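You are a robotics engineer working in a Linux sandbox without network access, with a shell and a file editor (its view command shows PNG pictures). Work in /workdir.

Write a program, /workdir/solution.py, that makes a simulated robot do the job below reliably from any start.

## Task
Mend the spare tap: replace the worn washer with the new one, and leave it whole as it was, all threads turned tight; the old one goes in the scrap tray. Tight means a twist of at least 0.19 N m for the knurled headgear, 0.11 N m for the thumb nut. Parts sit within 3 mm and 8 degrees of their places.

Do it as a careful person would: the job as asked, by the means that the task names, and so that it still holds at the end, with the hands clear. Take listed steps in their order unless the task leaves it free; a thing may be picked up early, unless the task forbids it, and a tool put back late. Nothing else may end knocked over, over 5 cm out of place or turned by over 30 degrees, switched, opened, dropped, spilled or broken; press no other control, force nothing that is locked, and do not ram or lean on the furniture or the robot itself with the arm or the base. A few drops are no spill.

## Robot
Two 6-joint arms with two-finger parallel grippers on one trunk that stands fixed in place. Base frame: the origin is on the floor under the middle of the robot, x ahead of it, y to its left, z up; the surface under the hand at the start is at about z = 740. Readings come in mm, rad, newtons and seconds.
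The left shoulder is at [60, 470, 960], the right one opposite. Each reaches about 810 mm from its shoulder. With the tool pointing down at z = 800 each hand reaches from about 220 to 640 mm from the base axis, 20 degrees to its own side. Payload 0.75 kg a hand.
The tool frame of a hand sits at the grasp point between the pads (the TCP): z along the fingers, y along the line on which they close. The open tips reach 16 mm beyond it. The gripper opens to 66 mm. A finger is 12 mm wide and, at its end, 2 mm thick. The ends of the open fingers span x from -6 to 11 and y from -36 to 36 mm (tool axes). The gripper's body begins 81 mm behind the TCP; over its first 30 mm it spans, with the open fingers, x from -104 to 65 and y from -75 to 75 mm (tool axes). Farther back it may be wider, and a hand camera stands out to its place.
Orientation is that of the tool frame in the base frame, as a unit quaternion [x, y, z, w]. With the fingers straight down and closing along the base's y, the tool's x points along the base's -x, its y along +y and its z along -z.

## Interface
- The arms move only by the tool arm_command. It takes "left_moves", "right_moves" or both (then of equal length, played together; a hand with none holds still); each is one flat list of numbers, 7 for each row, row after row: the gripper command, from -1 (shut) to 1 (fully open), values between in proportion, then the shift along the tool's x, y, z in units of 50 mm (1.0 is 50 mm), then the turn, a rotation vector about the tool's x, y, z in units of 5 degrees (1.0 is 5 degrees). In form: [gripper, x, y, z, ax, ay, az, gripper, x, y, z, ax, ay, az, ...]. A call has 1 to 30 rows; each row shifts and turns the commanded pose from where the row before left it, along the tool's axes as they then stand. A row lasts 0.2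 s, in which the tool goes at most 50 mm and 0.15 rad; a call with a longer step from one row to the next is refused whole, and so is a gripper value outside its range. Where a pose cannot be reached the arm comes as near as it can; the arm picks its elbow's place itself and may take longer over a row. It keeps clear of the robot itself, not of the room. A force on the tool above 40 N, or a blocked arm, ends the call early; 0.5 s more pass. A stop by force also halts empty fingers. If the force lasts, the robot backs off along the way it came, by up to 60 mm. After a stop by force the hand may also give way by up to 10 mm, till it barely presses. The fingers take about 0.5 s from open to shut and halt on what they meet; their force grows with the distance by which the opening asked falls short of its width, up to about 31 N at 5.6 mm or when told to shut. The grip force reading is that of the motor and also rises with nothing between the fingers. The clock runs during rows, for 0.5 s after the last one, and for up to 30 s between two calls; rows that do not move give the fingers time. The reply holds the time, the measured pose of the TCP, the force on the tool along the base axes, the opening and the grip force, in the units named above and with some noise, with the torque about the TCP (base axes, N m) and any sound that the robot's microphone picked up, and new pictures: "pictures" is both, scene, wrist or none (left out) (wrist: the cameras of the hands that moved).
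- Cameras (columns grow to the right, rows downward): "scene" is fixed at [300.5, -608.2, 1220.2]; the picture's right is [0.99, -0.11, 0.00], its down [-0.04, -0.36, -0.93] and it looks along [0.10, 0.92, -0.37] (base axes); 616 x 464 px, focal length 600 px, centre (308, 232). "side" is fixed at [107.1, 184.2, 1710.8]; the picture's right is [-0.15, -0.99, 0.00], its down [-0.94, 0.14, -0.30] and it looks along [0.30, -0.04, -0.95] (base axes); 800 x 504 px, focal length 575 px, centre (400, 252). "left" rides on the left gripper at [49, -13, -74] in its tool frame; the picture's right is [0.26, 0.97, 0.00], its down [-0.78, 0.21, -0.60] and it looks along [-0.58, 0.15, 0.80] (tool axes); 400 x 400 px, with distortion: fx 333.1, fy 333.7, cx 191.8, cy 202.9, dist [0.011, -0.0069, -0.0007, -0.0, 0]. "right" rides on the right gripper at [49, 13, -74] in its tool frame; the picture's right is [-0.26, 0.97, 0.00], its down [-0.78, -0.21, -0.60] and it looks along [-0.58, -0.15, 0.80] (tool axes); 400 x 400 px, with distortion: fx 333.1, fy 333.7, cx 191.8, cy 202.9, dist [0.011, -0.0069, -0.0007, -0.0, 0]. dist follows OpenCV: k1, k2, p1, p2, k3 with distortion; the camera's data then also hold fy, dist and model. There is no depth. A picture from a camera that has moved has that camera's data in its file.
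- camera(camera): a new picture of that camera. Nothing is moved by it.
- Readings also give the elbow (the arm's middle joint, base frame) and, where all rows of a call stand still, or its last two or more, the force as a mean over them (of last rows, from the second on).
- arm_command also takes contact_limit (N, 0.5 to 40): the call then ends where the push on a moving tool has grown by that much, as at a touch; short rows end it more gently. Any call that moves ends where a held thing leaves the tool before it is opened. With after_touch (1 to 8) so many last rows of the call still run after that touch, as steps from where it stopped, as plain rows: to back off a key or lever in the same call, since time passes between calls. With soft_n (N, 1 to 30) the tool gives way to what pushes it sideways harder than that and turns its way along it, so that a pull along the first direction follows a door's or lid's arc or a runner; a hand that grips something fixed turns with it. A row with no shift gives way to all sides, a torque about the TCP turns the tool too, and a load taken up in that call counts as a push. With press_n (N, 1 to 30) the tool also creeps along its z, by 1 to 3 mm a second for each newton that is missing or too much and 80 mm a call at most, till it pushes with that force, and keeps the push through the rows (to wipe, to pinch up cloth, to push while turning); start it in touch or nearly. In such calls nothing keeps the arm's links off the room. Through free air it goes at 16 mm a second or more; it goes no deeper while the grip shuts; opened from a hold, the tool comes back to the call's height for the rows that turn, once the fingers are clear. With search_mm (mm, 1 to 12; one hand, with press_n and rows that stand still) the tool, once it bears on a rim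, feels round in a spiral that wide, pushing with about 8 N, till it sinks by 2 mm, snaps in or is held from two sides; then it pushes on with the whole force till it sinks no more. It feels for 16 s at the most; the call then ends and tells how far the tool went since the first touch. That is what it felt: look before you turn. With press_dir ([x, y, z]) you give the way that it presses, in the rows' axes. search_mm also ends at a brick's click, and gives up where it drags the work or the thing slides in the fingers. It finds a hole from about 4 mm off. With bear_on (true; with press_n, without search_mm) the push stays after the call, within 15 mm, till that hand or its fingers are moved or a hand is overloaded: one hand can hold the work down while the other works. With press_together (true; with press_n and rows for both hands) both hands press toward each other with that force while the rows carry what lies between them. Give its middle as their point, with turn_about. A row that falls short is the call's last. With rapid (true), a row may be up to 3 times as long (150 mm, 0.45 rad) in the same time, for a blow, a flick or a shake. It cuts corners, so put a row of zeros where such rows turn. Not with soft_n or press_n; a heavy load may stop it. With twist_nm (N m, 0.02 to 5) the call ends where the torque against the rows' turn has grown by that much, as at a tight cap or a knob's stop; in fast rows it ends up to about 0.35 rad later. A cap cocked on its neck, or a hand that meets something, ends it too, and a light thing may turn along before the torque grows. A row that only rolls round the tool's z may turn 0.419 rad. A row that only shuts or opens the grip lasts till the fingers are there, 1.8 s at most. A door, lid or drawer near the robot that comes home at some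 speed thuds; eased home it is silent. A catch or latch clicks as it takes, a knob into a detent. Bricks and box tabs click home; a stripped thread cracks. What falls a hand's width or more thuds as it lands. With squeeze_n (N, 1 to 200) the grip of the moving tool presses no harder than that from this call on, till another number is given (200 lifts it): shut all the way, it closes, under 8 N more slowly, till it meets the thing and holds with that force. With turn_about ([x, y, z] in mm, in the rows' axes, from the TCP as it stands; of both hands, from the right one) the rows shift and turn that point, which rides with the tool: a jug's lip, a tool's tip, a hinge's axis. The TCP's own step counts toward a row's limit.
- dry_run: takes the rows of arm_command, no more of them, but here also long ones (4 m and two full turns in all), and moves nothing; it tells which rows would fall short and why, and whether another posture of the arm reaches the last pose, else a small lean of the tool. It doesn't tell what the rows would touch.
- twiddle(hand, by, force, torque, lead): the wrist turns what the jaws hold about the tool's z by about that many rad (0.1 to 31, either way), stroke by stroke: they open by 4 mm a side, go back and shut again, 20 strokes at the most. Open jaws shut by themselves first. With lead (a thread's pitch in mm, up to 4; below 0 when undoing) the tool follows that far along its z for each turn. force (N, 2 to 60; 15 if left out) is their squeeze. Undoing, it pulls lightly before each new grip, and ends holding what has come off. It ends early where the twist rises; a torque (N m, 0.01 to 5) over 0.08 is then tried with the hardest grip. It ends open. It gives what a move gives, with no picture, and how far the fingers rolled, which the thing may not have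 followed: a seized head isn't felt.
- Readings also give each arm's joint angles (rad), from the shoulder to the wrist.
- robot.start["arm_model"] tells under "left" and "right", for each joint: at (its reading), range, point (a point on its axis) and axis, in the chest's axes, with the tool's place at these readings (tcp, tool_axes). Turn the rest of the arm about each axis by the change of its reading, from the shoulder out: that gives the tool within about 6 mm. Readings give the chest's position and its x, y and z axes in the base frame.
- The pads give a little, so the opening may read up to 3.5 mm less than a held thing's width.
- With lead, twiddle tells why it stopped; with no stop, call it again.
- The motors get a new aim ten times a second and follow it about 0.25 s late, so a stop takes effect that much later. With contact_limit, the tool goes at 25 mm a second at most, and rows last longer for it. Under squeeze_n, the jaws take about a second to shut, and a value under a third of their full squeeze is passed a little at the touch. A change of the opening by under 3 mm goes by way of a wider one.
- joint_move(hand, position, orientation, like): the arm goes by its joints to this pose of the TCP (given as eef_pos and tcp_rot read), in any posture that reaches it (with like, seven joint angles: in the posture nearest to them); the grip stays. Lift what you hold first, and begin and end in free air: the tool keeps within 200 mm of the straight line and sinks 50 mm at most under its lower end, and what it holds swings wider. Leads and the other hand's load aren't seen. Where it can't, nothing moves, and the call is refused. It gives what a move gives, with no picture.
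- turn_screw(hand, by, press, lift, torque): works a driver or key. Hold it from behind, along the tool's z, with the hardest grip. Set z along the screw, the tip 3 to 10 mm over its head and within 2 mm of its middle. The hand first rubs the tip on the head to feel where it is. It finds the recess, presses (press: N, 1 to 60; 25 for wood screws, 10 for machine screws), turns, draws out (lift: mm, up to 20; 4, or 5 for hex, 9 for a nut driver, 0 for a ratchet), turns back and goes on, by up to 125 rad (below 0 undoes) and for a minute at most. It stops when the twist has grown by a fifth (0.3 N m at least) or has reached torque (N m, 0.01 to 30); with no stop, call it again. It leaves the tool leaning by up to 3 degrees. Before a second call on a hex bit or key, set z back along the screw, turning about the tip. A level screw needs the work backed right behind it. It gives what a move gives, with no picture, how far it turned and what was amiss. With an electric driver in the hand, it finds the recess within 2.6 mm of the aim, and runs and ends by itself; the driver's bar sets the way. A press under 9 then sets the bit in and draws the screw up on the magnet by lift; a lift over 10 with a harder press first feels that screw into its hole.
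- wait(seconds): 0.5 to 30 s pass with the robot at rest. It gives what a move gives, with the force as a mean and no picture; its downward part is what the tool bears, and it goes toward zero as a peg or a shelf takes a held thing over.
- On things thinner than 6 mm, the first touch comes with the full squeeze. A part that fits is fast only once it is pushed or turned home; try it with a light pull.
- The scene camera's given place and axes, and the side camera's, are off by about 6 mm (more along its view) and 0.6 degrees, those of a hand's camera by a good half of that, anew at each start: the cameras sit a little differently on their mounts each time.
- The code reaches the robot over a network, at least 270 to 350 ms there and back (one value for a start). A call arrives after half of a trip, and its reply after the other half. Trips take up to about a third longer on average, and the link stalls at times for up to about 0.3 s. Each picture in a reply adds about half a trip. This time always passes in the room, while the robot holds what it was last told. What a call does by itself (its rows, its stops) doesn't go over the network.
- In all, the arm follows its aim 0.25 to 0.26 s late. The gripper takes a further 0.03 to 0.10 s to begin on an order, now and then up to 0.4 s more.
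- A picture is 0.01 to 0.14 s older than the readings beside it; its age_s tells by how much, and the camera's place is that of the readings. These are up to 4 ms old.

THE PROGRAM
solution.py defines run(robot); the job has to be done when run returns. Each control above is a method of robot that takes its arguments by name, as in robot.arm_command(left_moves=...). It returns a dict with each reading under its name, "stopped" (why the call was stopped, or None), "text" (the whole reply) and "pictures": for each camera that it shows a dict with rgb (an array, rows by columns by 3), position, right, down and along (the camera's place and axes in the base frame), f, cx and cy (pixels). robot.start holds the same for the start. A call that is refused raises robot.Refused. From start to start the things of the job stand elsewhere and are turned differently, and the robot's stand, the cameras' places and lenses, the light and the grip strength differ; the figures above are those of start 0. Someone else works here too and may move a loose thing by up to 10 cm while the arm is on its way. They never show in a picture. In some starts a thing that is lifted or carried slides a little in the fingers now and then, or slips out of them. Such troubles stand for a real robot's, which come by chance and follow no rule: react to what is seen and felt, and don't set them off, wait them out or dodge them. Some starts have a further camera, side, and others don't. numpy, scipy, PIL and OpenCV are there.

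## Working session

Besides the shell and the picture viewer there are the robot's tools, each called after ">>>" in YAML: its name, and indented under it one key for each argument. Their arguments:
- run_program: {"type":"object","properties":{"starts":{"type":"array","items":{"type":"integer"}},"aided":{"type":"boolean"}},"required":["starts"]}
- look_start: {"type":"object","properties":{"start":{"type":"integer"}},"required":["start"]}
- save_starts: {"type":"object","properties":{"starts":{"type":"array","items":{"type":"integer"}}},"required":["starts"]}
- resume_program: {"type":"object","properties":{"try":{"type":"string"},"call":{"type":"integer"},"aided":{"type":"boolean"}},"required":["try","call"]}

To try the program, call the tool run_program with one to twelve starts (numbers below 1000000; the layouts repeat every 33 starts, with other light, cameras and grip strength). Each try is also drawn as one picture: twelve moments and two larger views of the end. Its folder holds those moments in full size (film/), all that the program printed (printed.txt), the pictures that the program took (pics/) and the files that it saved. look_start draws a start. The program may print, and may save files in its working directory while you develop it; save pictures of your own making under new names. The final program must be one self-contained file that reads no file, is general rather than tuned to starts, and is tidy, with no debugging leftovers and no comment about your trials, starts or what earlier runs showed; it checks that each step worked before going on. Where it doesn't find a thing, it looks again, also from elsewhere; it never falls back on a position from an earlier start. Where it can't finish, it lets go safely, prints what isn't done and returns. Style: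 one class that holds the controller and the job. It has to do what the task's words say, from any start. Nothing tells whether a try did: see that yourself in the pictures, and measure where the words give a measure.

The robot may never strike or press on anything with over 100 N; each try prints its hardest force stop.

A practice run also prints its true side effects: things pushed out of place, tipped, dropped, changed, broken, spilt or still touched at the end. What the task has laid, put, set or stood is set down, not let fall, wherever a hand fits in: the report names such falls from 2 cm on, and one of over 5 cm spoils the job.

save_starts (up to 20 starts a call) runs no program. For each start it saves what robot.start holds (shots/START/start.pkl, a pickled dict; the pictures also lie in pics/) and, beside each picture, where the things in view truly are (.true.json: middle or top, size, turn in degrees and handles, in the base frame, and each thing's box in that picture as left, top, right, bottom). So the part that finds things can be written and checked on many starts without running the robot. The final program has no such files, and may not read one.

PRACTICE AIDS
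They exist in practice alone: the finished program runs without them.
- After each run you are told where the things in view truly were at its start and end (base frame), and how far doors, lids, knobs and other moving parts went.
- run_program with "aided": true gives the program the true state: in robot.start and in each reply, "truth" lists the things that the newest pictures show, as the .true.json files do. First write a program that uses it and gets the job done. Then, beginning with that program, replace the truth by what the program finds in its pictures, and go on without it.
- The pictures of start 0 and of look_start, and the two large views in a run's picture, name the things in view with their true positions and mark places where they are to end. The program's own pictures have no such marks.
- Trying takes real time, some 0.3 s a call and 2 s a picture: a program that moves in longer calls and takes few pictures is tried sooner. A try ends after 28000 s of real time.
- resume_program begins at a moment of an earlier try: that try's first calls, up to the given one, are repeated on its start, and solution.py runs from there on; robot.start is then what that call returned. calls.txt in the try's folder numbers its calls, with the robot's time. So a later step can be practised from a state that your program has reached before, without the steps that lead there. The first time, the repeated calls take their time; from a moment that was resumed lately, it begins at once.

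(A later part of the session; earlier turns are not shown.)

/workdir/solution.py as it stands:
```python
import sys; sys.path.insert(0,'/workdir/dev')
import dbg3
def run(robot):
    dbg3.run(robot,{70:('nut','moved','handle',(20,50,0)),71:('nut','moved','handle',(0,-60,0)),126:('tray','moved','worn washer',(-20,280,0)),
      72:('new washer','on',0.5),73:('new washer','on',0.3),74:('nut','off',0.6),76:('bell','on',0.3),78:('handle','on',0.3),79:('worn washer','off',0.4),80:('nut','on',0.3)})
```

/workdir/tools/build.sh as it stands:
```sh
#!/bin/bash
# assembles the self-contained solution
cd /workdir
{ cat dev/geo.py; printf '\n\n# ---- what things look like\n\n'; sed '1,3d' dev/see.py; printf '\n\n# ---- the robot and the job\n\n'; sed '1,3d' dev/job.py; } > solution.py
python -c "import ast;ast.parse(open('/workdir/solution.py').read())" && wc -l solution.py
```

```bash
cd /workdir; sed -n 1,470p dev/job.py
```

```text
from see import *


def hand_points(opening):
    """Points on the open fingers, the gripper's body, its camera and the wrist, in the tool's frame."""
    fingers = [block((-2 - 0.34 * back, 9 + 0.24 * back), np.outer((-1, 1), (opening / 2, opening / 2 + 3 + 0.42 * back)).ravel(),
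                     (FINGERTIP - back,)) for back in range(0, 91, 10)]
    body = block(np.linspace(-104, 65, 12), np.linspace(-75, 75, 11), (-81,))
    wrist = block((-50, 0, 50), (-50, 0, 50), (-130, -170, -210))
    return np.vstack(fingers + [body, wrist, block((40, 60, 80), (-35, -13, 10), (-68,))])


class TapMender:
    def __init__(self, robot):
        self.robot = robot
        self.arms = {side: self.read_arm(side, model) for side, model in robot.start["arm_model"].items()}
        self.arm = self.arms["left"]
        self.take_in(robot.start)
        for arm in self.arms.values():
            arm.aim = arm.joints.copy()
        self.tap_guess, self.camera_mount, self.wood = np.eye(4), np.eye(4), WOOD
        self.tap_sights, self.finger_sights = [], []
        self.mounted = ["worn washer", "headgear", "bell", "handle", "nut"]
        self.places, self.stood, self.upset = {}, {}, set()
        self.cluttered, self.false_leads, self.tried_grasps = [], [], []
        self.held, self.in_hand, self.held_width = None, None, 0.0
        self.handle_yaw = 0.0
        self.cells = block(np.arange(100, 800, 5.0), np.arange(-400, 550, 5.0), (BENCH,)).reshape(190, 140, 3)
        self.bare, self.papered = np.zeros((2, 190, 140), bool)

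    # ---- kinematics

    def read_arm(self, side, model):
        chest = frame(self.robot.start["chest position"], square(self.robot.start["chest axes"]))
        axes = np.array(model["axis"])[MOVING] @ chest[:3, :3].T
        return SimpleNamespace(
            side=side, at=np.array(model["at"])[MOVING], limits=np.array(model["range"])[MOVING],
            points=carry(chest, np.array(model["point"])[MOVING]), axes=axes / np.linalg.norm(axes, axis=1, keepdims=True),
            tool=chest @ frame(model["tcp"], square(model["tool_axes"])), grip=1.0, stick=STICK.copy(), errors=np.zeros(15))

    def forward(self, joints, arm=None):
        """The tool's pose and Jacobian at these joint angles."""
        arm = arm or self.arm
        pose, axes, points = np.eye(4), [], []
        for axis, point, angle in zip(arm.axes, arm.points, joints - arm.at):
            axes.append(pose[:3, :3] @ axis)
            points.append(carry(pose, point))
            spin = turn(axis * angle)
            pose = pose @ frame(point - spin @ point, spin)
        pose = pose @ arm.tool
        return pose, np.vstack([np.cross(axes, pose[:3, 3] - points).T, np.transpose(axes)])

    def inverse(self, pose, seed, arm=None):
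        joints = np.array(seed, float)
        for _ in range(50):
            reached, jacobian = self.forward(joints, arm)
            step = np.linalg.lstsq(jacobian, gap(pose, reached), rcond=None)[0]
            joints += step * min(1, 0.3 / (abs(step).max() + 1e-12))
            if abs(step).max() < 1e-6:
                joints[5] = wrap(joints[5])
                return joints
        return None

    def true_tool(self, joints, errors):
        """errors: five joint offsets, the bench's height, the camera's mount (six), the tap's x, y and yaw."""
        return raised(self.forward(joints + np.r_[0, errors[:5]])[0], errors[5])

    def tool(self):
        return self.true_tool(self.arm.joints, self.arm.errors)

    def tap(self, errors=None):
        errors = self.arm.errors if errors is None else errors
        return nudged(self.tap_guess, np.r_[errors[12:14], 0, 0, 0, errors[14]])

    def on_axis(self, height):
        return self.tap()[:3, 3] + UP * height

    def bearing(self, point):
        return np.arctan2(*(point - self.arm.points[1])[1::-1])

    def outward(self, pose, distance):
        return frame(turn(UP * self.bearing(pose[:3, 3])) @ [distance, 0, 0]) @ pose

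    def joints_for(self, pose):
        """The joint readings that put the tool at a pose, or None if it is out of reach."""
        arm = self.arm
        offsets, bearing = np.r_[0, arm.errors[:5]], self.bearing(pose[:3, 3])
        seed = np.r_[-bearing, 0.5, 1.3, 0, 1.3, wrap(yaw_of(pose) - bearing)]
        joints = self.inverse(raised(pose, -arm.errors[5]), seed)
        if joints is None or (joints - offsets < arm.limits[:, 0] + 0.03).any() or (joints - offsets > arm.limits[:, 1] - 0.03).any():
            return None
        return joints - offsets

    # ---- motion

    def call(self, name, **arguments):
        try:
            reply = getattr(self.robot, name)(**arguments)
        except self.robot.Refused as refusal:
            self.arm.aim = self.arm.joints + SAG
            raise Setback(f"the robot refused an order ({refusal})") from None
        if "left_eef_pos" in reply:
            self.take_in(reply)
        return reply

    def take_in(self, reply):
        self.now = reply
        for side, arm in self.arms.items():
            pose = frame(reply[side + "_eef_pos"], Rotation.from_quat(reply[side + "_tcp_rot"]).as_matrix())
            read = np.array(reply[side + "_joint angles"])[MOVING]
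            solved = self.inverse(pose, read, arm)
            arm.joints = read if solved is None or abs(solved - read).max() > 0.02 else solved
            arm.width, arm.torque = reply[side + "_width"], reply[side + "_torque"][2]

    def rows_to(self, aim, speed=240):
        """Rows that lead the commanded pose along a straight line to that of these joint angles."""
        start = self.arm.aim
        first, last = self.forward(start)[0], self.forward(aim)[0]
        way = last[:3, 3] - first[:3, 3]
        count = int(np.ceil(max(np.linalg.norm(way) / (speed * 0.2), abs(aim - start).sum() / 0.14, 1e-6)))
        rows, here = [], first
        for share in np.arange(1, count + 1) / count:
            there = frame(first[:3, 3] + way * share, self.forward(start + (aim - start) * share)[0][:3, :3])
            step = np.linalg.inv(here) @ there
            rows.append(np.r_[self.arm.grip, step[:3, 3] / 50, np.degrees(turn_of(step[:3, :3])) / 5])
            here = there
        self.arm.aim = aim
        return rows

    def still(self, count):
        return [np.r_[self.arm.grip, np.zeros(6)]] * count

    def play(self, rows, **options):
        """Runs rows; False if they were cut short."""
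        arm = self.arm
        for first in range(0, len(rows), 30):
            reply = self.call("arm_command", **{arm.side + "_moves": np.ravel(rows[first:first + 30]).tolist()}, **options)
            cut = bool(reply["stopped"]) or any("out of reach" in key for key in reply)
            if cut:
                arm.aim = arm.joints + SAG
            if self.held and arm.width < self.held_width - 4:
                name, self.held, self.held_width = self.held, self.held if arm.width > 3 else None, arm.width
                raise Setback(f"the {name} slipped in the fingers")
            if cut:
                return False
        return True

    def drive(self, joints, speed=240, free=True):
        """Pushes each joint through its friction to its goal and then takes the push off, so that it stays there.
        In free air, what is left of the way tells where the motors really aim, and how much friction they have.
        Where a touch is expected, returns False if the arm was stopped."""
        arm = self.arm
        change = joints - arm.joints
        way = np.clip(change / 0.001, -1, 1)
        push = way * arm.stick * np.where(abs(change) > 0.02, SLIDE / STICK, 1)
        rows = self.rows_to(arm.joints + SAG + push) + self.rows_to(joints + SAG + push, speed)
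        done = self.play(rows + self.still(2) + self.rows_to(joints + SAG))
        if free and not done:
            raise Setback("the arm was stopped on its way")
        if free:
            left, band = joints - arm.joints, STICK + 0.01
            arm.aim = arm.aim - 0.3 * left.clip(-0.01, 0.01) - 0.8 * (left - left.clip(-band, band))
            arm.stick = np.clip(arm.stick + 0.1 * left.clip(-0.01, 0.01) * way, 0.6 * STICK, 1.5 * STICK)
        return done

    def move(self, pose, speed=240, free=True):
        joints = self.joints_for(pose)
        if joints is None:
            raise Setback("a place is out of reach")
        return self.drive(joints, speed, free)

    def miss(self, pose):
        """How far the foot of what is held (or else the fingertips) is from where a tool pose wants it."""
        point = frame(self.in_hand[:3, 3] if self.held else UP * 10)
        return gap(pose @ point, self.tool() @ point)

    def trim(self, pose, free=True):
        """Makes a small move with the shoulder and the wrist alone, at the price of a slight lean."""
        miss, tool = self.miss(pose), self.tool()
        if lean_of(tool) > 0.6:
            return self.move(pose, 30, free)
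        lever = tool[:3, :3] @ (self.in_hand[:3, 3] if self.held else UP * 10)
        jacobian = self.forward(self.arm.joints + np.r_[0, self.arm.errors[:5]])[1]
        jacobian[:3] += np.cross(jacobian[3:].T, lever).T
        change = np.zeros(6)
        change[FINE] = np.linalg.solve(jacobian[[0, 1, 2, 5]][:, FINE], miss[[0, 1, 2, 5]] * [1, 1, abs(miss[2]) > 0.8, 1])
        return self.drive(self.arm.joints + change, 30, free)

    def settle(self, pose, across=0.6, along=1.5, tries=5):
        for _ in range(tries):
            miss = self.miss(pose)
            if np.linalg.norm(miss[:3]) > 8.5 or np.hypot(*miss[3:5]) > 0.022:
                self.move(pose, 100)
            elif np.hypot(*miss[:2]) > across or abs(miss[2]) > along or abs(miss[5]) > 0.025:
                self.trim(pose)
            else:
                return

    def sink(self, pose):
        """Goes down towards a pose in short steps, until something holds the hand up; returns the height that is left."""
        for height in np.arange(0, -self.miss(pose)[2], 3.5)[::-1]:
            step = raised(pose, height)
            for lag in (1.5, 2.5, 2.5, 2.5):
                if self.miss(step)[2] < -lag and not self.trim(step, free=False):
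                    return -self.miss(pose)[2]
            if self.miss(step)[2] < -2.5:
                break
        return -self.miss(pose)[2]

    def clear_height(self):
        """The height of the TCP at which the fingers and their load pass over the tap and the loose parts."""
        top = max([85] + [PARTS[name].seat + height_of(name) for name in self.mounted])
        return top + (22 if self.held else 12) + max(FINGERTIP, np.linalg.norm(self.in_hand[:3, 3]) if self.held else 0)

    def move_above(self, pose, height, speed=240):
        """Goes to a height over a pose, a little nearer to the shoulder if the arm is too short for that."""
        poses = [self.outward(at_height(pose, height), -inward) for inward in range(0, 31, 10)]
        self.move(next((near for near in poses if self.joints_for(near) is not None), poses[0]), speed)

    def travel(self, pose):
        """Goes up, across and down to a pose."""
        here, height = self.tool(), max(self.clear_height(), pose[2, 3] - BENCH)
        if apart(here[:3, 3], pose[:3, 3]) > 12 or abs(gap(pose, here)[3:]).max() > 0.2:
            if here[2, 3] < BENCH + self.clear_height() - 4:
                self.move_above(here, self.clear_height())
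            if pose[2, 3] < BENCH + height - 1:
                self.move_above(pose, height)
        self.move(pose)

        self.arm.grip = float(np.clip(2 * opening / OPEN - 1, -1, 1))
        if opening:
            self.held = None
        self.play(self.still(2))

    def roll(self, angle, step=0.41, **options):
        """Rolls the tool about its own axis, anticlockwise from above; False if it was stopped."""
        count = int(abs(angle) / step) + 1
        self.arm.aim = self.arm.aim + np.r_[np.zeros(5), angle]
        return self.play([np.r_[self.arm.grip, np.zeros(5), -np.degrees(angle / count) / 5]] * count + self.still(1), **options)

    # ---- looking

    def look(self):
        arm = self.arm
        view = make_view(self.call("camera", camera=arm.side)["pictures"][arm.side])
        view.joints, view.width = arm.joints.copy(), arm.width
        view.mount = np.linalg.inv(self.forward(view.joints)[0]) @ view.given
        return self.placed(view)

    def placed(self, view):
        """Sets a view's colours and camera pose by the newest calibration."""
        view.smooth = balanced(view.raw, self.wood)
        view.maps = colour_maps(view)
        view.camera = nudged(view.mount, self.arm.errors[6:12])
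        view.pose = self.true_tool(view.joints, self.arm.errors) @ view.camera
        view.blocked = finger_depths(view, view.camera, view.width)
        return view

    def look_at_load(self):
        """Takes a picture, sees in it whether the held part has slid down in the fingers, and masks that part."""
        view, shape = self.look(), SHAPES[self.held]
        narrowed = self.held_width < PARTS[self.held].width - 4
        poses = [self.in_hand @ frame(-UP * slide) for slide in range(70 if narrowed else 24)]
        scores = [likeness(view, np.linalg.inv(pose) @ view.camera, shape) for pose in poses]
        if max(scores) > max(0.45 if narrowed else 0.6, scores[0] + 0.17):
            self.in_hand = poses[np.argmax(scores)]
        screen(view, shape, self.tool() @ self.in_hand)
        return view

    def grip_is_deep(self):
        size = PARTS[self.held]
        return self.held_width > size.width - 4 and self.in_hand[2, 3] < size.hold + 9

    def sweep(self, reach, height, bearings):
        """Pictures of the bench from places given by their distance and bearing from the shoulder."""
        for bearing in bearings:
            out, slope = np.array([np.cos(bearing), np.sin(bearing), 0]), 0.21
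            along, right = out * np.sin(slope) - UP * np.cos(slope), np.cross(UP, out)
            camera = frame(self.arm.points[1] + reach * out, np.c_[right, np.cross(along, right), along])
            pose = at_height(camera, height) @ np.linalg.inv(self.camera_mount)
            if self.joints_for(pose) is not None:
                self.travel(pose)
                yield self.look_at_load() if self.held else self.look()

    def spot(self, view, name, false_leads=()):
        """The best sighting of a loose thing on the bench in one picture."""
        screen(view, self.tap_shape(), self.tap())
        for other, pose in self.places.items():
            if other not in (name, "tray") and likeness(view, np.linalg.inv(pose) @ view.pose, SHAPES[other]) > 0.6:
                screen(view, SHAPES[other], pose)
        sightings = [seen for poses in rests(name, name in self.upset) for seen in locate(view, SHAPES[name], poses)]
        if name in self.places:
            doubt = level_doubt(5, 0.1 * shows_turn(name, self.places[name]))
            sightings.append(fit_shape(view, SHAPES[name], self.places[name], doubt, view.pose, (10, 6, 3, 2)))
        for seen in sightings:
            seen.score -= 0.05 * lying(seen.pose) + 0.2 * sum(apart(seen.pose[:3, 3], lead) < 25 for lead in false_leads)
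        within_reach = [seen for seen in sightings if apart(seen.pose[:3, 3], self.arm.points[1]) < 680]
        return max(within_reach + [NOTHING], key=lambda seen: seen.score)

    def search(self, name):
        """Looks over the whole bench for a loose thing."""
        best, bearings = NOTHING, self.bearing(self.tap()[:3, 3]) + np.array([0, 0.28, -0.28, -0.56, 0.56])
        self.places.pop(name, None)
        for (reach, height), enough in zip(SWEEPS, (0.72, 0.65, 0.45)):
            for view in self.sweep(reach, height, bearings):
                best = max(best, self.spot(view, name, self.false_leads), key=lambda sighting: sighting.score)
                self.chart(view)
                if best.score > 0.8:
                    break
            if best.score > enough:
                self.places[name] = best.pose
                return
            self.upset.add(name)
        raise Setback(f"the {name} is nowhere to be seen")

    def stayed(self, name, view):
        """Brings the place of a loose thing up to date from a picture; True if it is about where it was."""
        seen = self.spot(view, name)
        change = gap(seen.pose, self.places[name])
        near = abs(change[:3]).max() < 10 and abs(wrap(change[5], np.pi / 2)) * shows_turn(name, seen.pose) < 0.3
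        if seen.score < (0.45 if near else 0.6):
            self.false_leads.append(self.places[name][:3, 3])
            self.search(name)
            return False
        self.places[name] = seen.pose
        return near

    def tap_shape(self):
        stack = [(None, points + UP * PARTS[name].seat) for name in self.mounted for _, points in SHAPES[name]]
        return SHAPES["body"] + stack

    def recentre(self, view):
        """Shifts the tap to where a picture from close by shows it."""
        camera, fingertips = np.linalg.inv(self.tap()) @ view.pose, np.linalg.inv(view.camera) @ frame(UP * 25)
        fit = fit_pose(view, camera, np.r_[3, 3, 3, 0.004, 0.004, 0.004], plate_edges, (8, 5, 3, 2))
        if fit and fit.count > 30 and fit.share > 0.9:
            error = gap(self.tap() @ fit.pose @ fingertips, view.pose @ fingertips)[:2]
            self.arm.errors[12:14] -= 0.5 * error.clip(-2, 2)

    # ---- getting one's bearings

    def calibrate(self):
        """Finds the errors of the joint readings and the camera's mount, and the tap's pose, from all sights so far."""
        doubt = np.r_[np.radians([1, 1, 3.5, 3.5, 3.5]), 8, 4, 4, 4, np.radians([0.3] * 3), 60, 60, 0.3]

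        def residuals(x):
            errors = x * doubt
            to_tap = np.linalg.inv(self.tap(errors))
            return np.concatenate(
                [x] + [weight @ gap(to_tap @ self.true_tool(view.joints, errors) @ nudged(view.mount, errors[6:12]), pose)
                       for view, pose, weight in self.tap_sights]
                + [weight @ gap(nudged(view.mount, errors[6:12]), pose) for view, pose, weight in self.finger_sights])
        result = least_squares(residuals, least_squares(residuals, self.arm.errors / doubt, max_nfev=10).x,
                               loss="soft_l1", f_scale=2, max_nfev=20)
        self.arm.errors = result.x * doubt
        return np.sqrt(np.mean(result.fun ** 2))

    def sight_tap(self, view, tap, doubt, reaches):
        """Fits the camera's pose to the base plate of a tap at about this pose."""
        fit = fit_pose(view, np.linalg.inv(tap) @ view.pose, doubt * np.r_[1, 1, 1, 0.004, 0.004, 0.004], plate_edges, reaches)
        if fit and fit.count > 40 and fit.share > 0.75:
            return (view, *weighed(view, fit, np.r_[0.3, 0.3, 0.3, np.radians([0.06] * 3)]))

    def sight_fingers(self, view):
        reaches = (8, 3, 2) if self.finger_sights else (35, 20, 8, 3, 2)
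        fit = fit_pose(view, view.camera, np.r_[4, 4, 4, np.radians([0.3] * 3)], finger_edges, reaches)
        if fit and fit.count > 30 and fit.share > 0.7:
            return (view, *weighed(view, fit, np.r_[0.3, 0.3, 0.3, np.radians([0.5] * 3)]))

    def find_tap(self):
        """Looks over the bench until the tap shows, and calibrates roughly on it; returns the pictures."""
        survey = []
        for reach, height in SWEEPS:
            views = list(self.sweep(reach, height, np.radians([-20, -34, -48, -62, -76])))
            survey += views
            self.wood = wood_colour(survey)
            for view in map(self.placed, views):
                for seen in locate(view, SHAPES["tap"], rests("tap")[0])[:2]:
                    sight = self.sight_tap(view, seen.pose, 30, (14, 8, 5, 3, 2))
                    if sight and likeness(view, sight[1], SHAPES["tap"]) > 0.55:
                        self.tap_guess = upright(seen.pose[:3, 3], yaw_of(seen.pose))
                        self.tap_sights.append(sight)
            if self.tap_sights:
                self.calibrate()
                return survey
        raise Setback("the tap is nowhere to be seen")

    def study_tap(self, yaw, back, height):
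        """Takes one calibration picture of the tap's base plate and of the fingers."""
        self.travel(self.tap() @ downward(UP * height, np.radians(yaw)) @ frame([back, 0, 0]))
        view = self.look()
        reaches = (20, 10, 5, 3, 2) if len(self.tap_sights) < 5 else (10, 5, 3, 2)
        self.tap_sights += filter(None, [self.sight_tap(view, self.tap(), reaches[0] / 2, reaches)])
        self.finger_sights += filter(None, [self.sight_fingers(view)])
        self.calibrate()
        return view

    def get_bearings(self):
        self.arm = self.arms["right"]
        self.move(downward(self.arm.points[1] + [190, 70, 140], 0.3))
        self.arm = self.arms["left"]
        self.camera_mount = self.look().mount
        self.tap_sights, self.finger_sights, self.arm.errors = [], [], np.zeros(15)
        survey = self.find_tap()
        views = survey + [self.study_tap(*pose) for pose in (
            (-20, 40, 250), (0, 30, 215), (0, 90, 185), (0, 70, 260), (60, 20, 220), (-60, 70, 200), (-120, 20, 220),
            (-90, 110, 185), (-170, 10, 200), (-45, 0, 195))]
        self.tap_sights = list(filter(None, [self.sight_tap(self.placed(view), self.tap(), 3, (5, 3, 2)) for view in views]))
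        if len(self.tap_sights) < 8 or not self.finger_sights or self.calibrate() > 2:
            raise Setback("the pictures of the tap do not agree")
        for view in map(self.placed, survey):
            self.chart(view)
        for name in ("tray", "new washer"):
            best = max((self.spot(view, name) for view in survey), key=lambda sighting: sighting.score)
            if best.score > 0.7:
                self.places[name] = best.pose
            else:
                self.search(name)

    # ---- room on the bench

    def on_map(self, points):
        return (points[:, :2] - self.cells[0, 0, :2]) / 5

    def chart(self, view):
        """Notes where a picture shows bare wood, and where paper."""
        pixels = project(view, self.cells)
        seen = inside(view, pixels)
        self.bare |= seen & (sample(view.maps["wood"], pixels) > 0.5) & np.isinf(sample(view.blocked, pixels, 0))
        self.papered |= seen & (sample(view.maps["pale"] * (1 - view.maps["dark"]), pixels) > 0.5)

    def heights(self, without):
        """A map of how high things may stand on the bench: 0 where bare wood was seen."""
        sheet = ndimage.binary_opening(ndimage.binary_closing(self.papered & ~self.bare, iterations=2), iterations=5)
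        heights = np.where(self.bare, 0, 50) + sheet * np.minimum(14 * ndimage.distance_transform_edt(sheet), 250)
        heights[self.cells[..., 0] < 210] = 100
        for place in self.cluttered:
            heights = np.maximum(heights, 50 * (apart(self.cells, place) < 35))
        things = [(self.tap_shape(), self.tap())] + [(SHAPES[name], pose) for name, pose in self.places.items() if name != without]
        if without in self.places:
            heights[apart(self.cells, self.places[without][:3, 3]) < radius_of(without) + 12] = 0
        for shape, pose in things:
            for _, points in shape:
                points = carry(pose, points)
                hull = cv2.convexHull(np.rint(self.on_map(points)).astype(np.int32))
                heights = np.maximum(heights, cv2.fillConvexPoly(np.zeros(sheet.shape), hull, points[:, 2].max() - BENCH))
        return heights

    def roomiest(self, choices, heights, opening):
        """Of some (cost, tool pose) choices, the cheapest, counting against each its lack of room and of reach."""
        points, heights = hand_points(opening), ndimage.maximum_filter(heights, 3)
        ranked = []
        for cost, pose in choices:
            hand = carry(pose, points)
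            below = sample(heights, self.on_map(hand), 0)
            depth = (np.where(below > 0, below + 8, -0.06 * points[:, 2]) + BENCH - hand[:, 2]).clip(0)
            ranked.append((cost + 2 * depth.max() + 0.1 * depth.sum(), pose))
        best = (np.inf, None)
        for cost, pose in sorted(ranked, key=lambda choice: choice[0]):
            if cost < best[0] and self.joints_for(pose) is not None:
                for spare, penalty in ((5, 15), (30, 0)):
                    if self.joints_for(self.outward(at_height(pose, self.clear_height()), spare)) is not None:
                        best = min(best, (cost + penalty, pose), key=lambda choice: choice[0])
        if best[1] is None:
            raise Setback("a place is out of reach")
        return best

    def rolls(self, point):
        """The yaws that the tool can take at a point, each with its cost."""
```

```bash
cd /workdir; sed -n 470,930p dev/job.py
```

```text
        """The yaws that the tool can take at a point, each with its cost."""
        return [(3 * abs(roll), self.bearing(point) + roll) for roll in np.radians(np.arange(-150, 151, 15))]

    def settings(self, place, heights):
        """The tool poses that set the held part down at a place, each with its cost and that of gripping the part again.
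        A fallen part that cannot be stood up from its present grip is laid so that the next grip will do."""
        name, rolls = self.held, self.rolls(place)
        later = self.roomiest([(cost, self.gripping(name, place, yaw)) for cost, yaw in rolls], heights, OPEN)[0]
        for cost, yaw in rolls:
            pose = self.carrying(place, yaw)
            tilt = np.cross(UP, (pose @ self.in_hand)[:3, 2])
            with suppress(Setback):
                if np.linalg.norm(tilt) > 0.5:
                    laid = upright(place, np.arctan2(-tilt[0], tilt[1])) @ resting(name, [0, np.pi / 2, 0])
                    around = carry(laid, lathe(*[(30, z) for z in np.linspace(-15, height_of(name) + 15, 8)]))
                    later = self.roomiest(self.side_grasps(name, laid, STEEPEST), heights, OPEN)[0]
                    later += 1000 * (sample(heights, self.on_map(around), 0) > 0).mean()
                yield cost + later, pose

    def free_place(self, name):
        """A bare piece of bench near the tap, with room to grip the held part again, and the tool's yaw to stand it there."""
        heights = self.heights(name)
        room = 5 * ndimage.distance_transform_edt(heights == 0) - radius_of("handle")
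        reach = apart(self.cells, self.arm.points[1])
        costs = 0.2 * apart(self.cells, self.tap()[:3, 3]) + (35 - room).clip(0) + (abs(reach - 385) - 85).clip(0)
        costs[(room < 10) | (reach > 620)] = np.inf
        options = []
        while len(options) < 20 and np.isfinite(costs.min()):
            cell = np.unravel_index(costs.argmin(), costs.shape)
            place = self.cells[cell]
            with suppress(Setback):
                cost, pose = self.roomiest(self.settings(place, heights), heights, PARTS[name].opening)
                options.append((costs[cell] + cost, pose, place))
            costs[apart(self.cells, place) < 25] = np.inf
        if not options:
            raise Setback("there is no room on the bench")
        _, pose, place = min(options, key=lambda option: option[0])
        return place, yaw_of(pose)

    # ---- handling

    def gripping(self, name, place, yaw, lean=0.0):
        """The tool pose that grips a part whose foot is at a place, as deep as the fingertips have room."""
        size = PARTS[name]
        lowest = size.thread.lowest if size.thread and name in self.mounted else FINGERTIP + 1 + 3 * abs(lean)
        pads = np.r_[place[:2], max(place[2] + size.hold, BENCH + lowest) - 10]
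        return downward(pads, yaw) @ frame(axes=turn([0, -lean, 0])) @ frame([-size.ahead, 0, -10])

    def carrying(self, place, yaw, steepest=STEEPEST):
        """The tool pose that stands the held part at a place, as nearly upright as the hand's lean allows."""
        tool = np.linalg.inv(self.in_hand)
        lean = lean_of(tool)
        if lean > steepest:
            tool = resting(self.held, np.cross(UP, tool[:3, 2]) * (lean - steepest) / np.sin(lean)) @ tool
        return upright(place, yaw - yaw_of(tool)) @ tool

    def close_on(self, name, pose):
        self.set_grip(0)
        if abs(self.arm.width - PARTS[name].width) > 4:
            self.set_grip(PARTS[name].opening)
            raise Setback(f"the fingers missed the {name}")
        self.held, self.in_hand, self.held_width = name, np.linalg.inv(self.tool()) @ pose, self.arm.width

    def wanted_lean(self, name):
        """Parts are gripped from straight above, but the worn washer with the tool leaning out if the tray is far off."""
        far = apart(self.places.get("tray", self.tap())[:3, 3], self.arm.points[1]) if name == "worn washer" else 0
        return np.radians(np.clip((far - 465) / 3.5, 0, 30))

    def top_grasps(self, name, pose):
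        """The grasps of a standing part, each with its cost."""
        for cost, yaw in self.rolls(pose[:3, 3]):
            if name == "handle":
                yaw += wrap(yaw_of(pose) - yaw, np.pi / 2)
            for lean in np.radians(np.arange(-20, 51, 10)):
                extra = abs(lean - self.wanted_lean(name)) * (30 if "washer" in name else 330)
                yield cost + extra, self.gripping(name, pose[:3, 3], yaw, lean)

    def side_grasps(self, name, pose, least=0.0):
        """The grasps across a fallen part; the more they lean towards its top, the better it can be stood up."""
        pads = UP * (PARTS[name].hold - 10)
        for cost, yaw, sign in ((0, yaw_of(pose), -1), (10, yaw_of(pose) + np.pi, 1)):
            for lean in np.arange(STEEPEST, least - 0.01, -STEEPEST / 5):
                yield cost + 100 * (STEEPEST - lean), self.gripping(name, carry(pose, pads) - pads, yaw, sign * lean)

    def best_grasp(self, name):
        """The best grasp of a loose part; one that was tried before counts for less."""
        grasps = self.side_grasps if lying(self.places[name]) else self.top_grasps
        choices = [(cost + 25 * sum(alike(pose, tried) for tried in self.tried_grasps), pose)
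                   for cost, pose in grasps(name, self.places[name])]
        self.tried_grasps.append(self.roomiest(choices, self.heights(name), PARTS[name].opening)[1])
        return self.tried_grasps[-1]

    def approach(self, name):
        """Opens the hand over a loose part, looking for it anew on the way; returns the grasp in the part's frame."""
        self.set_grip(OPEN)
        if name not in self.places:
            self.search(name)
        for _ in range(5):
            expected, grasp = self.places[name], self.best_grasp(name)
            self.travel(grasp @ frame([15, 0, -65]))
            if self.stayed(name, self.look()):
                change = wrap(yaw_of(self.places[name]) - yaw_of(expected), np.pi / 2) * shows_turn(name, expected)
                self.places[name] = upright(self.places[name][:3, 3], change) @ frame(axes=expected[:3, :3])
                return np.linalg.inv(expected) @ grasp
        raise Setback(f"the {name} is not where it was seen")

    def fetch(self, name):
        """Picks a loose part up; puts it back if it slides in the fingers as it is lifted."""
        relative = self.approach(name)
        self.set_grip(PARTS[name].opening)
        self.settle(raised(self.places[name] @ relative, height_of(name) + FINGERTIP + 6 - PARTS[name].hold), 1.5, 3, 3)
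        self.move(self.places[name] @ relative, 80)
        view = self.look()
        doubt = level_doubt(3, 0.1 * shows_turn(name, self.places[name]))
        seen = fit_shape(view, SHAPES[name], self.places[name], doubt, view.pose, (12, 6, 3, 2))
        if seen.score < 0.5:
            raise Setback(f"the {name} is not between the fingers")
        self.settle(seen.pose @ relative, 0.8, 1.5, 4)
        self.close_on(name, seen.pose)
        closed = self.look()
        pose = fit_shape(closed, SHAPES[name], seen.pose, doubt / 2, closed.pose, (5, 3, 2)).pose
        if name == "headgear" and not lying(pose):
            scores = square_scores(view, seen.pose[:3, 3]) + square_scores(closed, pose[:3, 3])
            pose = upright(pose[:3, 3], SQUARE_TURNS[scores.argmax()])
        self.in_hand = gripped = np.linalg.inv(self.tool()) @ pose
        with suppress(Setback):
            self.move(raised(self.tool(), 25), 80)
        if self.held:
            self.look_at_load()
            if lying(pose) or self.held_width > PARTS[name].width - 4 and self.in_hand[2, 3] < gripped[2, 3] + 7:
                del self.places[name]
                return
            self.let_down(pose[:3, 3], yaw_of(self.tool()))
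        raise Setback(f"the {name} slipped in the fingers")

    def let_down(self, place, yaw):
        """Lowers the held part until it stands at a place just below it, and lets go of it."""
        name, pose = self.held, self.carrying(place, yaw)
        if self.miss(pose)[2] < -12:
            self.move(raised(pose, 9), 60, free=False)
        if self.sink(raised(pose, -2)) > 20:
            raise Setback(f"something is in the way of the {name}")
        standing = self.tool() @ self.in_hand
        self.places[name] = upright(np.r_[standing[:2, 3], place[2]], yaw_of(standing))
        self.set_grip(PARTS[name].opening)
        self.move(raised(self.tool(), 30), 80)

    def stand(self, place, yaw):
        self.stood[self.held] = place
        self.travel(self.carrying(place + UP * 35, yaw))
        self.let_down(place, yaw)

    def look_past(self, place, yaw):
        """A picture, past the held part and on its way, of the place where it is to stand."""
        pose = self.carrying(place, yaw, self.wanted_lean(self.held) + 0.1)
        asides = [at_height(pose @ frame([45, side, -140]), max(self.clear_height(), 170)) for side in (-80, 50)]
        here = self.tool()[:3, 3]
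        self.travel(min(asides, key=lambda aside: (self.joints_for(aside) is None, apart(aside[:3, 3], here))))
        view = self.look_at_load()
        screen(view, self.tap_shape(), self.tap())
        return view

    def stand_on_bench(self):
        for _ in range(5):
            place, yaw = self.free_place(self.held)
            view = self.look_past(place, yaw)
            pixels = project(view, self.cells[apart(self.cells, place) < radius_of(self.held) + 10])
            pixels = pixels[inside(view, pixels) & np.isinf(sample(view.blocked, pixels, 0))]
            if (sample(view.maps["wood"], pixels) < 0.3).sum() < 8:
                return self.stand(place, yaw)
            self.cluttered.append(place)
        raise Setback("there is no room on the bench")

    def stand_on(self, base, level):
        """Stands the held part on the middle of a loose thing, after a look at whether that is still there."""
        place = self.places[base][:3, 3] + UP * level
        choices = [(cost, self.carrying(place, yaw)) for cost, yaw in self.rolls(place)]
        yaw = yaw_of(self.roomiest(choices, self.heights(base), PARTS[self.held].opening)[1])
        if not self.stayed(base, self.look_past(place, yaw)):
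            raise Setback(f"the {base} is not where it was seen")
        self.stand(self.places[base][:3, 3] + UP * level, yaw)

    def set_aside(self):
        """The flat handle goes on top of the nut, where the fingers can reach down past it."""
        if self.held != "handle":
            self.stand_on_bench()
        elif "nut" in self.places and np.linalg.norm(self.places["nut"][:3, 3] - self.stood["nut"]) < 11:
            self.stand_on("nut", height_of("nut"))
        else:
            self.stand_on_bench()
            self.fetch("nut")
            self.stand_on_bench()
            raise Setback("the nut had left its place")

    def scrap(self):
        """Stands the worn washer in the scrap tray and sees that it is there."""
        if "tray" not in self.places:
            self.search("tray")
        if lean_of(self.in_hand) < self.wanted_lean("worn washer") - 0.25:
            self.stand_on_bench()
            raise Setback("the worn washer needs a grip that reaches farther")
        self.stand_on("tray", 4)
        middle = self.places["tray"][:3, 3]
        above = self.gripping("worn washer", middle, self.bearing(middle), self.wanted_lean("worn washer"))
        self.travel(at_height(above @ frame([25, 0, -120]), 175))
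        view = self.look()
        tray = draw(view, np.linalg.inv(self.places["tray"]) @ view.pose, SHAPES["tray"])[0] >= 0
        if view.maps["green"][tray].sum() < 100:
            del self.places["worn washer"]
            raise Setback("the worn washer is not in the tray")

    # ---- work on the tap

    def facing(self, roll=0.0):
        return self.bearing(self.tap()[:3, 3]) + roll

    def inspect(self, name):
        """Looks at a part on the tap from above; returns its sighting."""
        size, shape = PARTS[name], SHAPES["spindle" if name == "headgear" else name]
        self.travel(downward(self.on_axis(self.clear_height()), self.facing(-0.5)) @ frame([12, 0, 0]))
        view = self.look()
        self.recentre(view)
        if "washer" in name:
            seat = self.on_axis(size.seat)
            hole = project(view, seat + lathe((3, 0)))
            return SimpleNamespace(pose=upright(seat), score=sample(view.maps[shape[0][0]], hole).mean(), rise=0)
        doubt = np.r_[0.4, 0.4, 4, 1e-5, 1e-5, 0.15 if name == "handle" else 1e-5]
        starts = [upright(self.on_axis(size.seat + rise), yaw_of(rest)) for rise in (0, 6, 12) for rest in rests(name)[0]]
        start = max(starts, key=lambda pose: likeness(view, np.linalg.inv(pose) @ view.pose, shape))
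        seen = fit_shape(view, shape, start, doubt, view.pose, (8, 4, 2))
        seen.rise = seen.pose[2, 3] - BENCH - size.seat
        return seen

    def square_yaw(self):
        """The turn of the spindle's square on the tap, from three sides."""
        scores = 0
        for roll in (-1.1, -0.5, 0.1):
            self.travel(downward(self.on_axis(168), self.facing(roll)))
            scores += square_scores(self.look(), self.on_axis(PARTS["headgear"].seat))
        return SQUARE_TURNS[scores.argmax()]

    def reach_for(self, name, foot, yaw):
        """Comes down on a part of the tap with open fingers."""
        grasp = self.gripping(name, self.on_axis(foot), yaw, self.wanted_lean(name))
        self.set_grip(PARTS[name].opening)
        self.travel(at_height(grasp, self.clear_height()))
        self.settle(raised(grasp, 25), 1.2, 3, 3)
        self.move(grasp, 80)
        self.settle(grasp, 0.8, 1.5, 4)

    def roll_back(self, name, roll):
        """Lets go of a threaded part and rolls the wrist to an angle, with the fingers around it."""
        self.set_grip(PARTS[name].opening)
        tool = self.tool()
        if apart(tool[:3, 3], self.on_axis(0)) > 4.5:
            self.settle(downward(self.on_axis(tool[2, 3] - BENCH), yaw_of(tool)), 2, 3, 3)
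        self.roll(roll - self.arm.joints[5])

    def regrip(self, name, foot, roll):
        self.roll_back(name, roll)
        grasp = self.gripping(name, self.on_axis(foot), self.facing(roll))
        self.settle(downward(grasp[:3, 3], yaw_of(self.tool())), 1.0, 1.8, 3)
        self.close_on(name, upright(self.on_axis(foot), yaw_of(self.tool())))

    def comes_up(self):
        """Pulls lightly; True if the held part follows."""
        before = self.tool()
        for height in (7.5, 9.5, 11.5):
            self.trim(raised(before, height), free=False)
            if self.tool()[2, 3] > before[2, 3] + 3.5:
                return True
        self.drive(self.arm.joints.copy(), free=False)
        return False

    def unscrew(self, name, rise):
        size, thread = PARTS[name], PARTS[name].thread
        self.reach_for(name, size.seat + rise, self.facing(-STROKE / 2))
        for _ in range(2 * int(thread.length / thread.pitch * 2 * np.pi / STROKE) + 4):
            self.regrip(name, size.seat + min(rise, thread.length), -STROKE / 2)
            if rise >= thread.length and self.comes_up():
                return
            self.roll(STROKE)
            rise += thread.pitch * STROKE / (2 * np.pi)
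        raise Setback(f"the {name} does not come undone")

    def take_from_tap(self, name):
        size, seen = PARTS[name], self.inspect(name)
        if seen.score < 0.3:
            raise Setback(f"the {name} is not seen on the tap")
        if size.thread:
            self.unscrew(name, seen.rise if seen.rise > 1.5 else 0)
        else:
            yaw = self.facing()
            if name == "handle":
                self.handle_yaw = yaw_of(seen.pose)
                yaw += wrap(self.handle_yaw - yaw, np.pi / 2)
            self.reach_for(name, size.seat, yaw)
            self.close_on(name, upright(self.on_axis(size.seat), yaw_of(seen.pose)))
        self.draw_out()
        self.mounted.remove(name)

    def draw_out(self):
        """Lifts the held part straight up until it is free of the tap."""
        yaw, foot = yaw_of(self.tool()), (self.tool() @ self.in_hand)[2, 3] - BENCH
        top = PARTS[self.held].entry + 10
        for height in np.linspace(foot, top, int(max(top - foot, 0) / 14) + 2)[1:]:
            pose = self.carrying(self.on_axis(height), yaw)
            self.move(pose, 50)
            if np.hypot(*self.miss(pose)[:2]) > 2:
                self.trim(pose)
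            if self.miss(pose)[2] > 12:
                raise Setback(f"the {self.held} sticks")

    def goes_on(self, yaw, offset):
        """Lowers the held part on to the tap; True if it gets down to its seat, or catches on its thread."""
        size = PARTS[self.held]
        end = size.seat + (size.thread.length if size.thread else 0)
        self.settle(self.carrying(self.on_axis(size.entry + 7) + offset, yaw), across=1)
        if self.sink(self.carrying(self.on_axis(end - 5) + offset, yaw)) > 12:
            return False
        if size.thread:
            self.roll(-STROKE / 2 - self.arm.joints[5], twist_nm=0.15)
        return not (size.thread and self.comes_up())

    def offer(self, name):
        """Brings the held part on to the tap, trying places around the middle if it does not go on at once."""
        yaw = self.facing({"nut": STROKE / 2, "headgear": STROKE / 2 - 0.8}.get(name, 0))
        if name in ("handle", "headgear"):
            yaw += wrap(self.handle_yaw - yaw_of(self.carrying(np.zeros(3), yaw) @ self.in_hand), np.pi / 2)
        self.travel(self.carrying(self.on_axis(PARTS[name].entry + 22), yaw))
        self.recentre(self.look_at_load())
        if not self.grip_is_deep():
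            raise Setback(f"the {name} has slid too far in the fingers")
        for offset in ((0, 0), (1.2, 0), (-1.2, 0), (0, 1), (0, -1), (2.4, 0), (-2.4, 0)):
            if self.goes_on(yaw, turn(UP * yaw) @ np.r_[offset, 0]):
                return
            self.draw_out()
            self.roll(wrap(yaw - self.facing()) - self.arm.joints[5])
        raise Setback(f"the {name} does not go on")

    def tighten(self, name):
        """Turns on in small steps until the twist, less the wrist's own friction, is well above what is asked."""
        size = PARTS[name]
        self.roll_back(name, 1.5)
        idle = []
        for _ in range(4):
            self.roll(-0.05)
            idle.append(self.arm.torque)
        self.regrip(name, size.seat, self.arm.joints[5] - 0.05)
        start, twists = self.tool()[:3, 3], [0]
        for _ in range(14):
            self.roll(-0.06)
            twists.append(self.arm.torque - np.mean(idle[1:]))
            if min(twists[-2:]) > 1.6 * size.thread.tight or apart(self.tool()[:3, 3], start) > 2:
                break
        return np.convolve(twists, [0.5, 0.5]).max() > 1.2 * size.thread.tight

    def screw_home(self, name, rise):
        """Long quick strokes at first; towards the end slow ones, each short enough for one call with its twist stop."""
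        size, thread = PARTS[name], PARTS[name].thread
        for _ in range(int(thread.length / thread.pitch * 2 * np.pi / STROKE) + 10):
            stroke, step = (STROKE, 0.41) if rise > 1.5 * thread.pitch else (3.4, 0.12)
            self.regrip(name, size.seat + max(rise, 0), stroke / 2)
            free = self.roll(-stroke, step, twist_nm=0.15) and apart(self.tool()[:3, 3], self.on_axis(0)) < 5
            rise -= thread.pitch * (stroke / 2 - self.arm.joints[5]) / (2 * np.pi)
            if (not free or rise < -thread.pitch) and self.tighten(name):
                return
        raise Setback(f"the {name} does not come tight")

    def put_on(self, name):
        size = PARTS[name]
        if self.held:
            self.set_aside()
        if name in self.mounted:
            self.take_off(name)
        if name == "handle":
            self.handle_yaw = self.square_yaw()
        self.fetch(name)
        if not self.grip_is_deep() or lean_of(self.in_hand) > (0.6 if "washer" in name else 0.1):
            raise Setback(f"the {name} needs a better grip")
        self.offer(name)
        self.mounted.append(name)
        if size.thread:
            self.screw_home(name, size.thread.length - 0.8 * size.thread.pitch)
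        self.set_grip(size.opening)
        self.move(raised(self.tool(), 20), 60)
        seen = self.inspect(name)
        if seen.score < 0.3 or abs(seen.rise) > 4:
            raise Setback(f"the {name} is not seated")

    def take_off(self, name):
        if name in self.mounted:
            self.take_from_tap(name)
        elif not self.held:
            self.fetch(name)
        if name == "worn washer":
            self.scrap()
        else:
            self.set_aside()

    # ---- the job

    def back_off(self):
        """Lets go of what is part of the tap, and lifts the hand clear."""
        if self.held and self.held not in self.mounted:
            self.look_at_load()
        elif self.arm.grip == -1:
            self.set_grip(PARTS[self.held].opening if self.held else 50)
        self.move_above(self.tool(), max(self.clear_height(), self.tool()[2, 3] - BENCH), 80)

    def recover(self, name):
        """Gets the hand clear after a setback, and looks whether a part that has left the fingers is on the tap."""
        self.upset.add(name)
        self.back_off()
        if name and not self.held and name not in self.places:
            self.mounted = [other for other in self.mounted if other != name] + [name]
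            if self.inspect(name).score < 0.3:
                self.mounted.remove(name)

    def persist(self, step, name=None):
        self.false_leads, self.tried_grasps = [], []
        for attempt in range(10):
            try:
                if attempt:
                    self.recover(name)
                return step(name) if name else step()
            except (Setback, np.linalg.LinAlgError) as trouble:
                print(f"Setback: {trouble}.")
        raise Setback("a step keeps failing")

    def empty_hand(self):
        self.back_off()
        if self.held:
            self.stand_on_bench()

    def withdraw(self):
        with suppress(Setback):
            self.persist(self.empty_hand)
        with suppress(Setback):
            self.set_grip(OPEN)
            self.travel(downward(self.arm.points[1] + [290, -150, 100], 0))

    def mend(self):
        steps = [("finding the tap", self.get_bearings, None)]
        steps += [(f"taking off the {name}", self.take_off, name) for name in reversed(self.mounted)]
        steps += [(f"fitting the {name}", self.put_on, name) for name in ["new washer"] + self.mounted[1:]]
        try:
            while steps:
                self.persist(*steps[0][1:])
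                steps.pop(0)
            print("The tap is mended.")
        except Setback as trouble:
            print(f"Stopped because {trouble}. Not done: {', '.join(step[0] for step in steps)}.")
        self.withdraw()


def run(robot):
    TapMender(robot).mend()
```

```bash
cd /workdir; cp solution.py tmp/stub_053.py; tools/build.sh; for f in geo see job; do cp dev/$f.py tmp/${f}_053.py; done; grep -n "import" solution.py
```

```text
1468 solution.py
5:from contextlib import suppress
6:from functools import partial
7:from types import SimpleNamespace
9:import cv2
10:import numpy as np
11:from scipy import ndimage
12:from scipy.optimize import least_squares
13:from scipy.spatial.transform import Rotation
```

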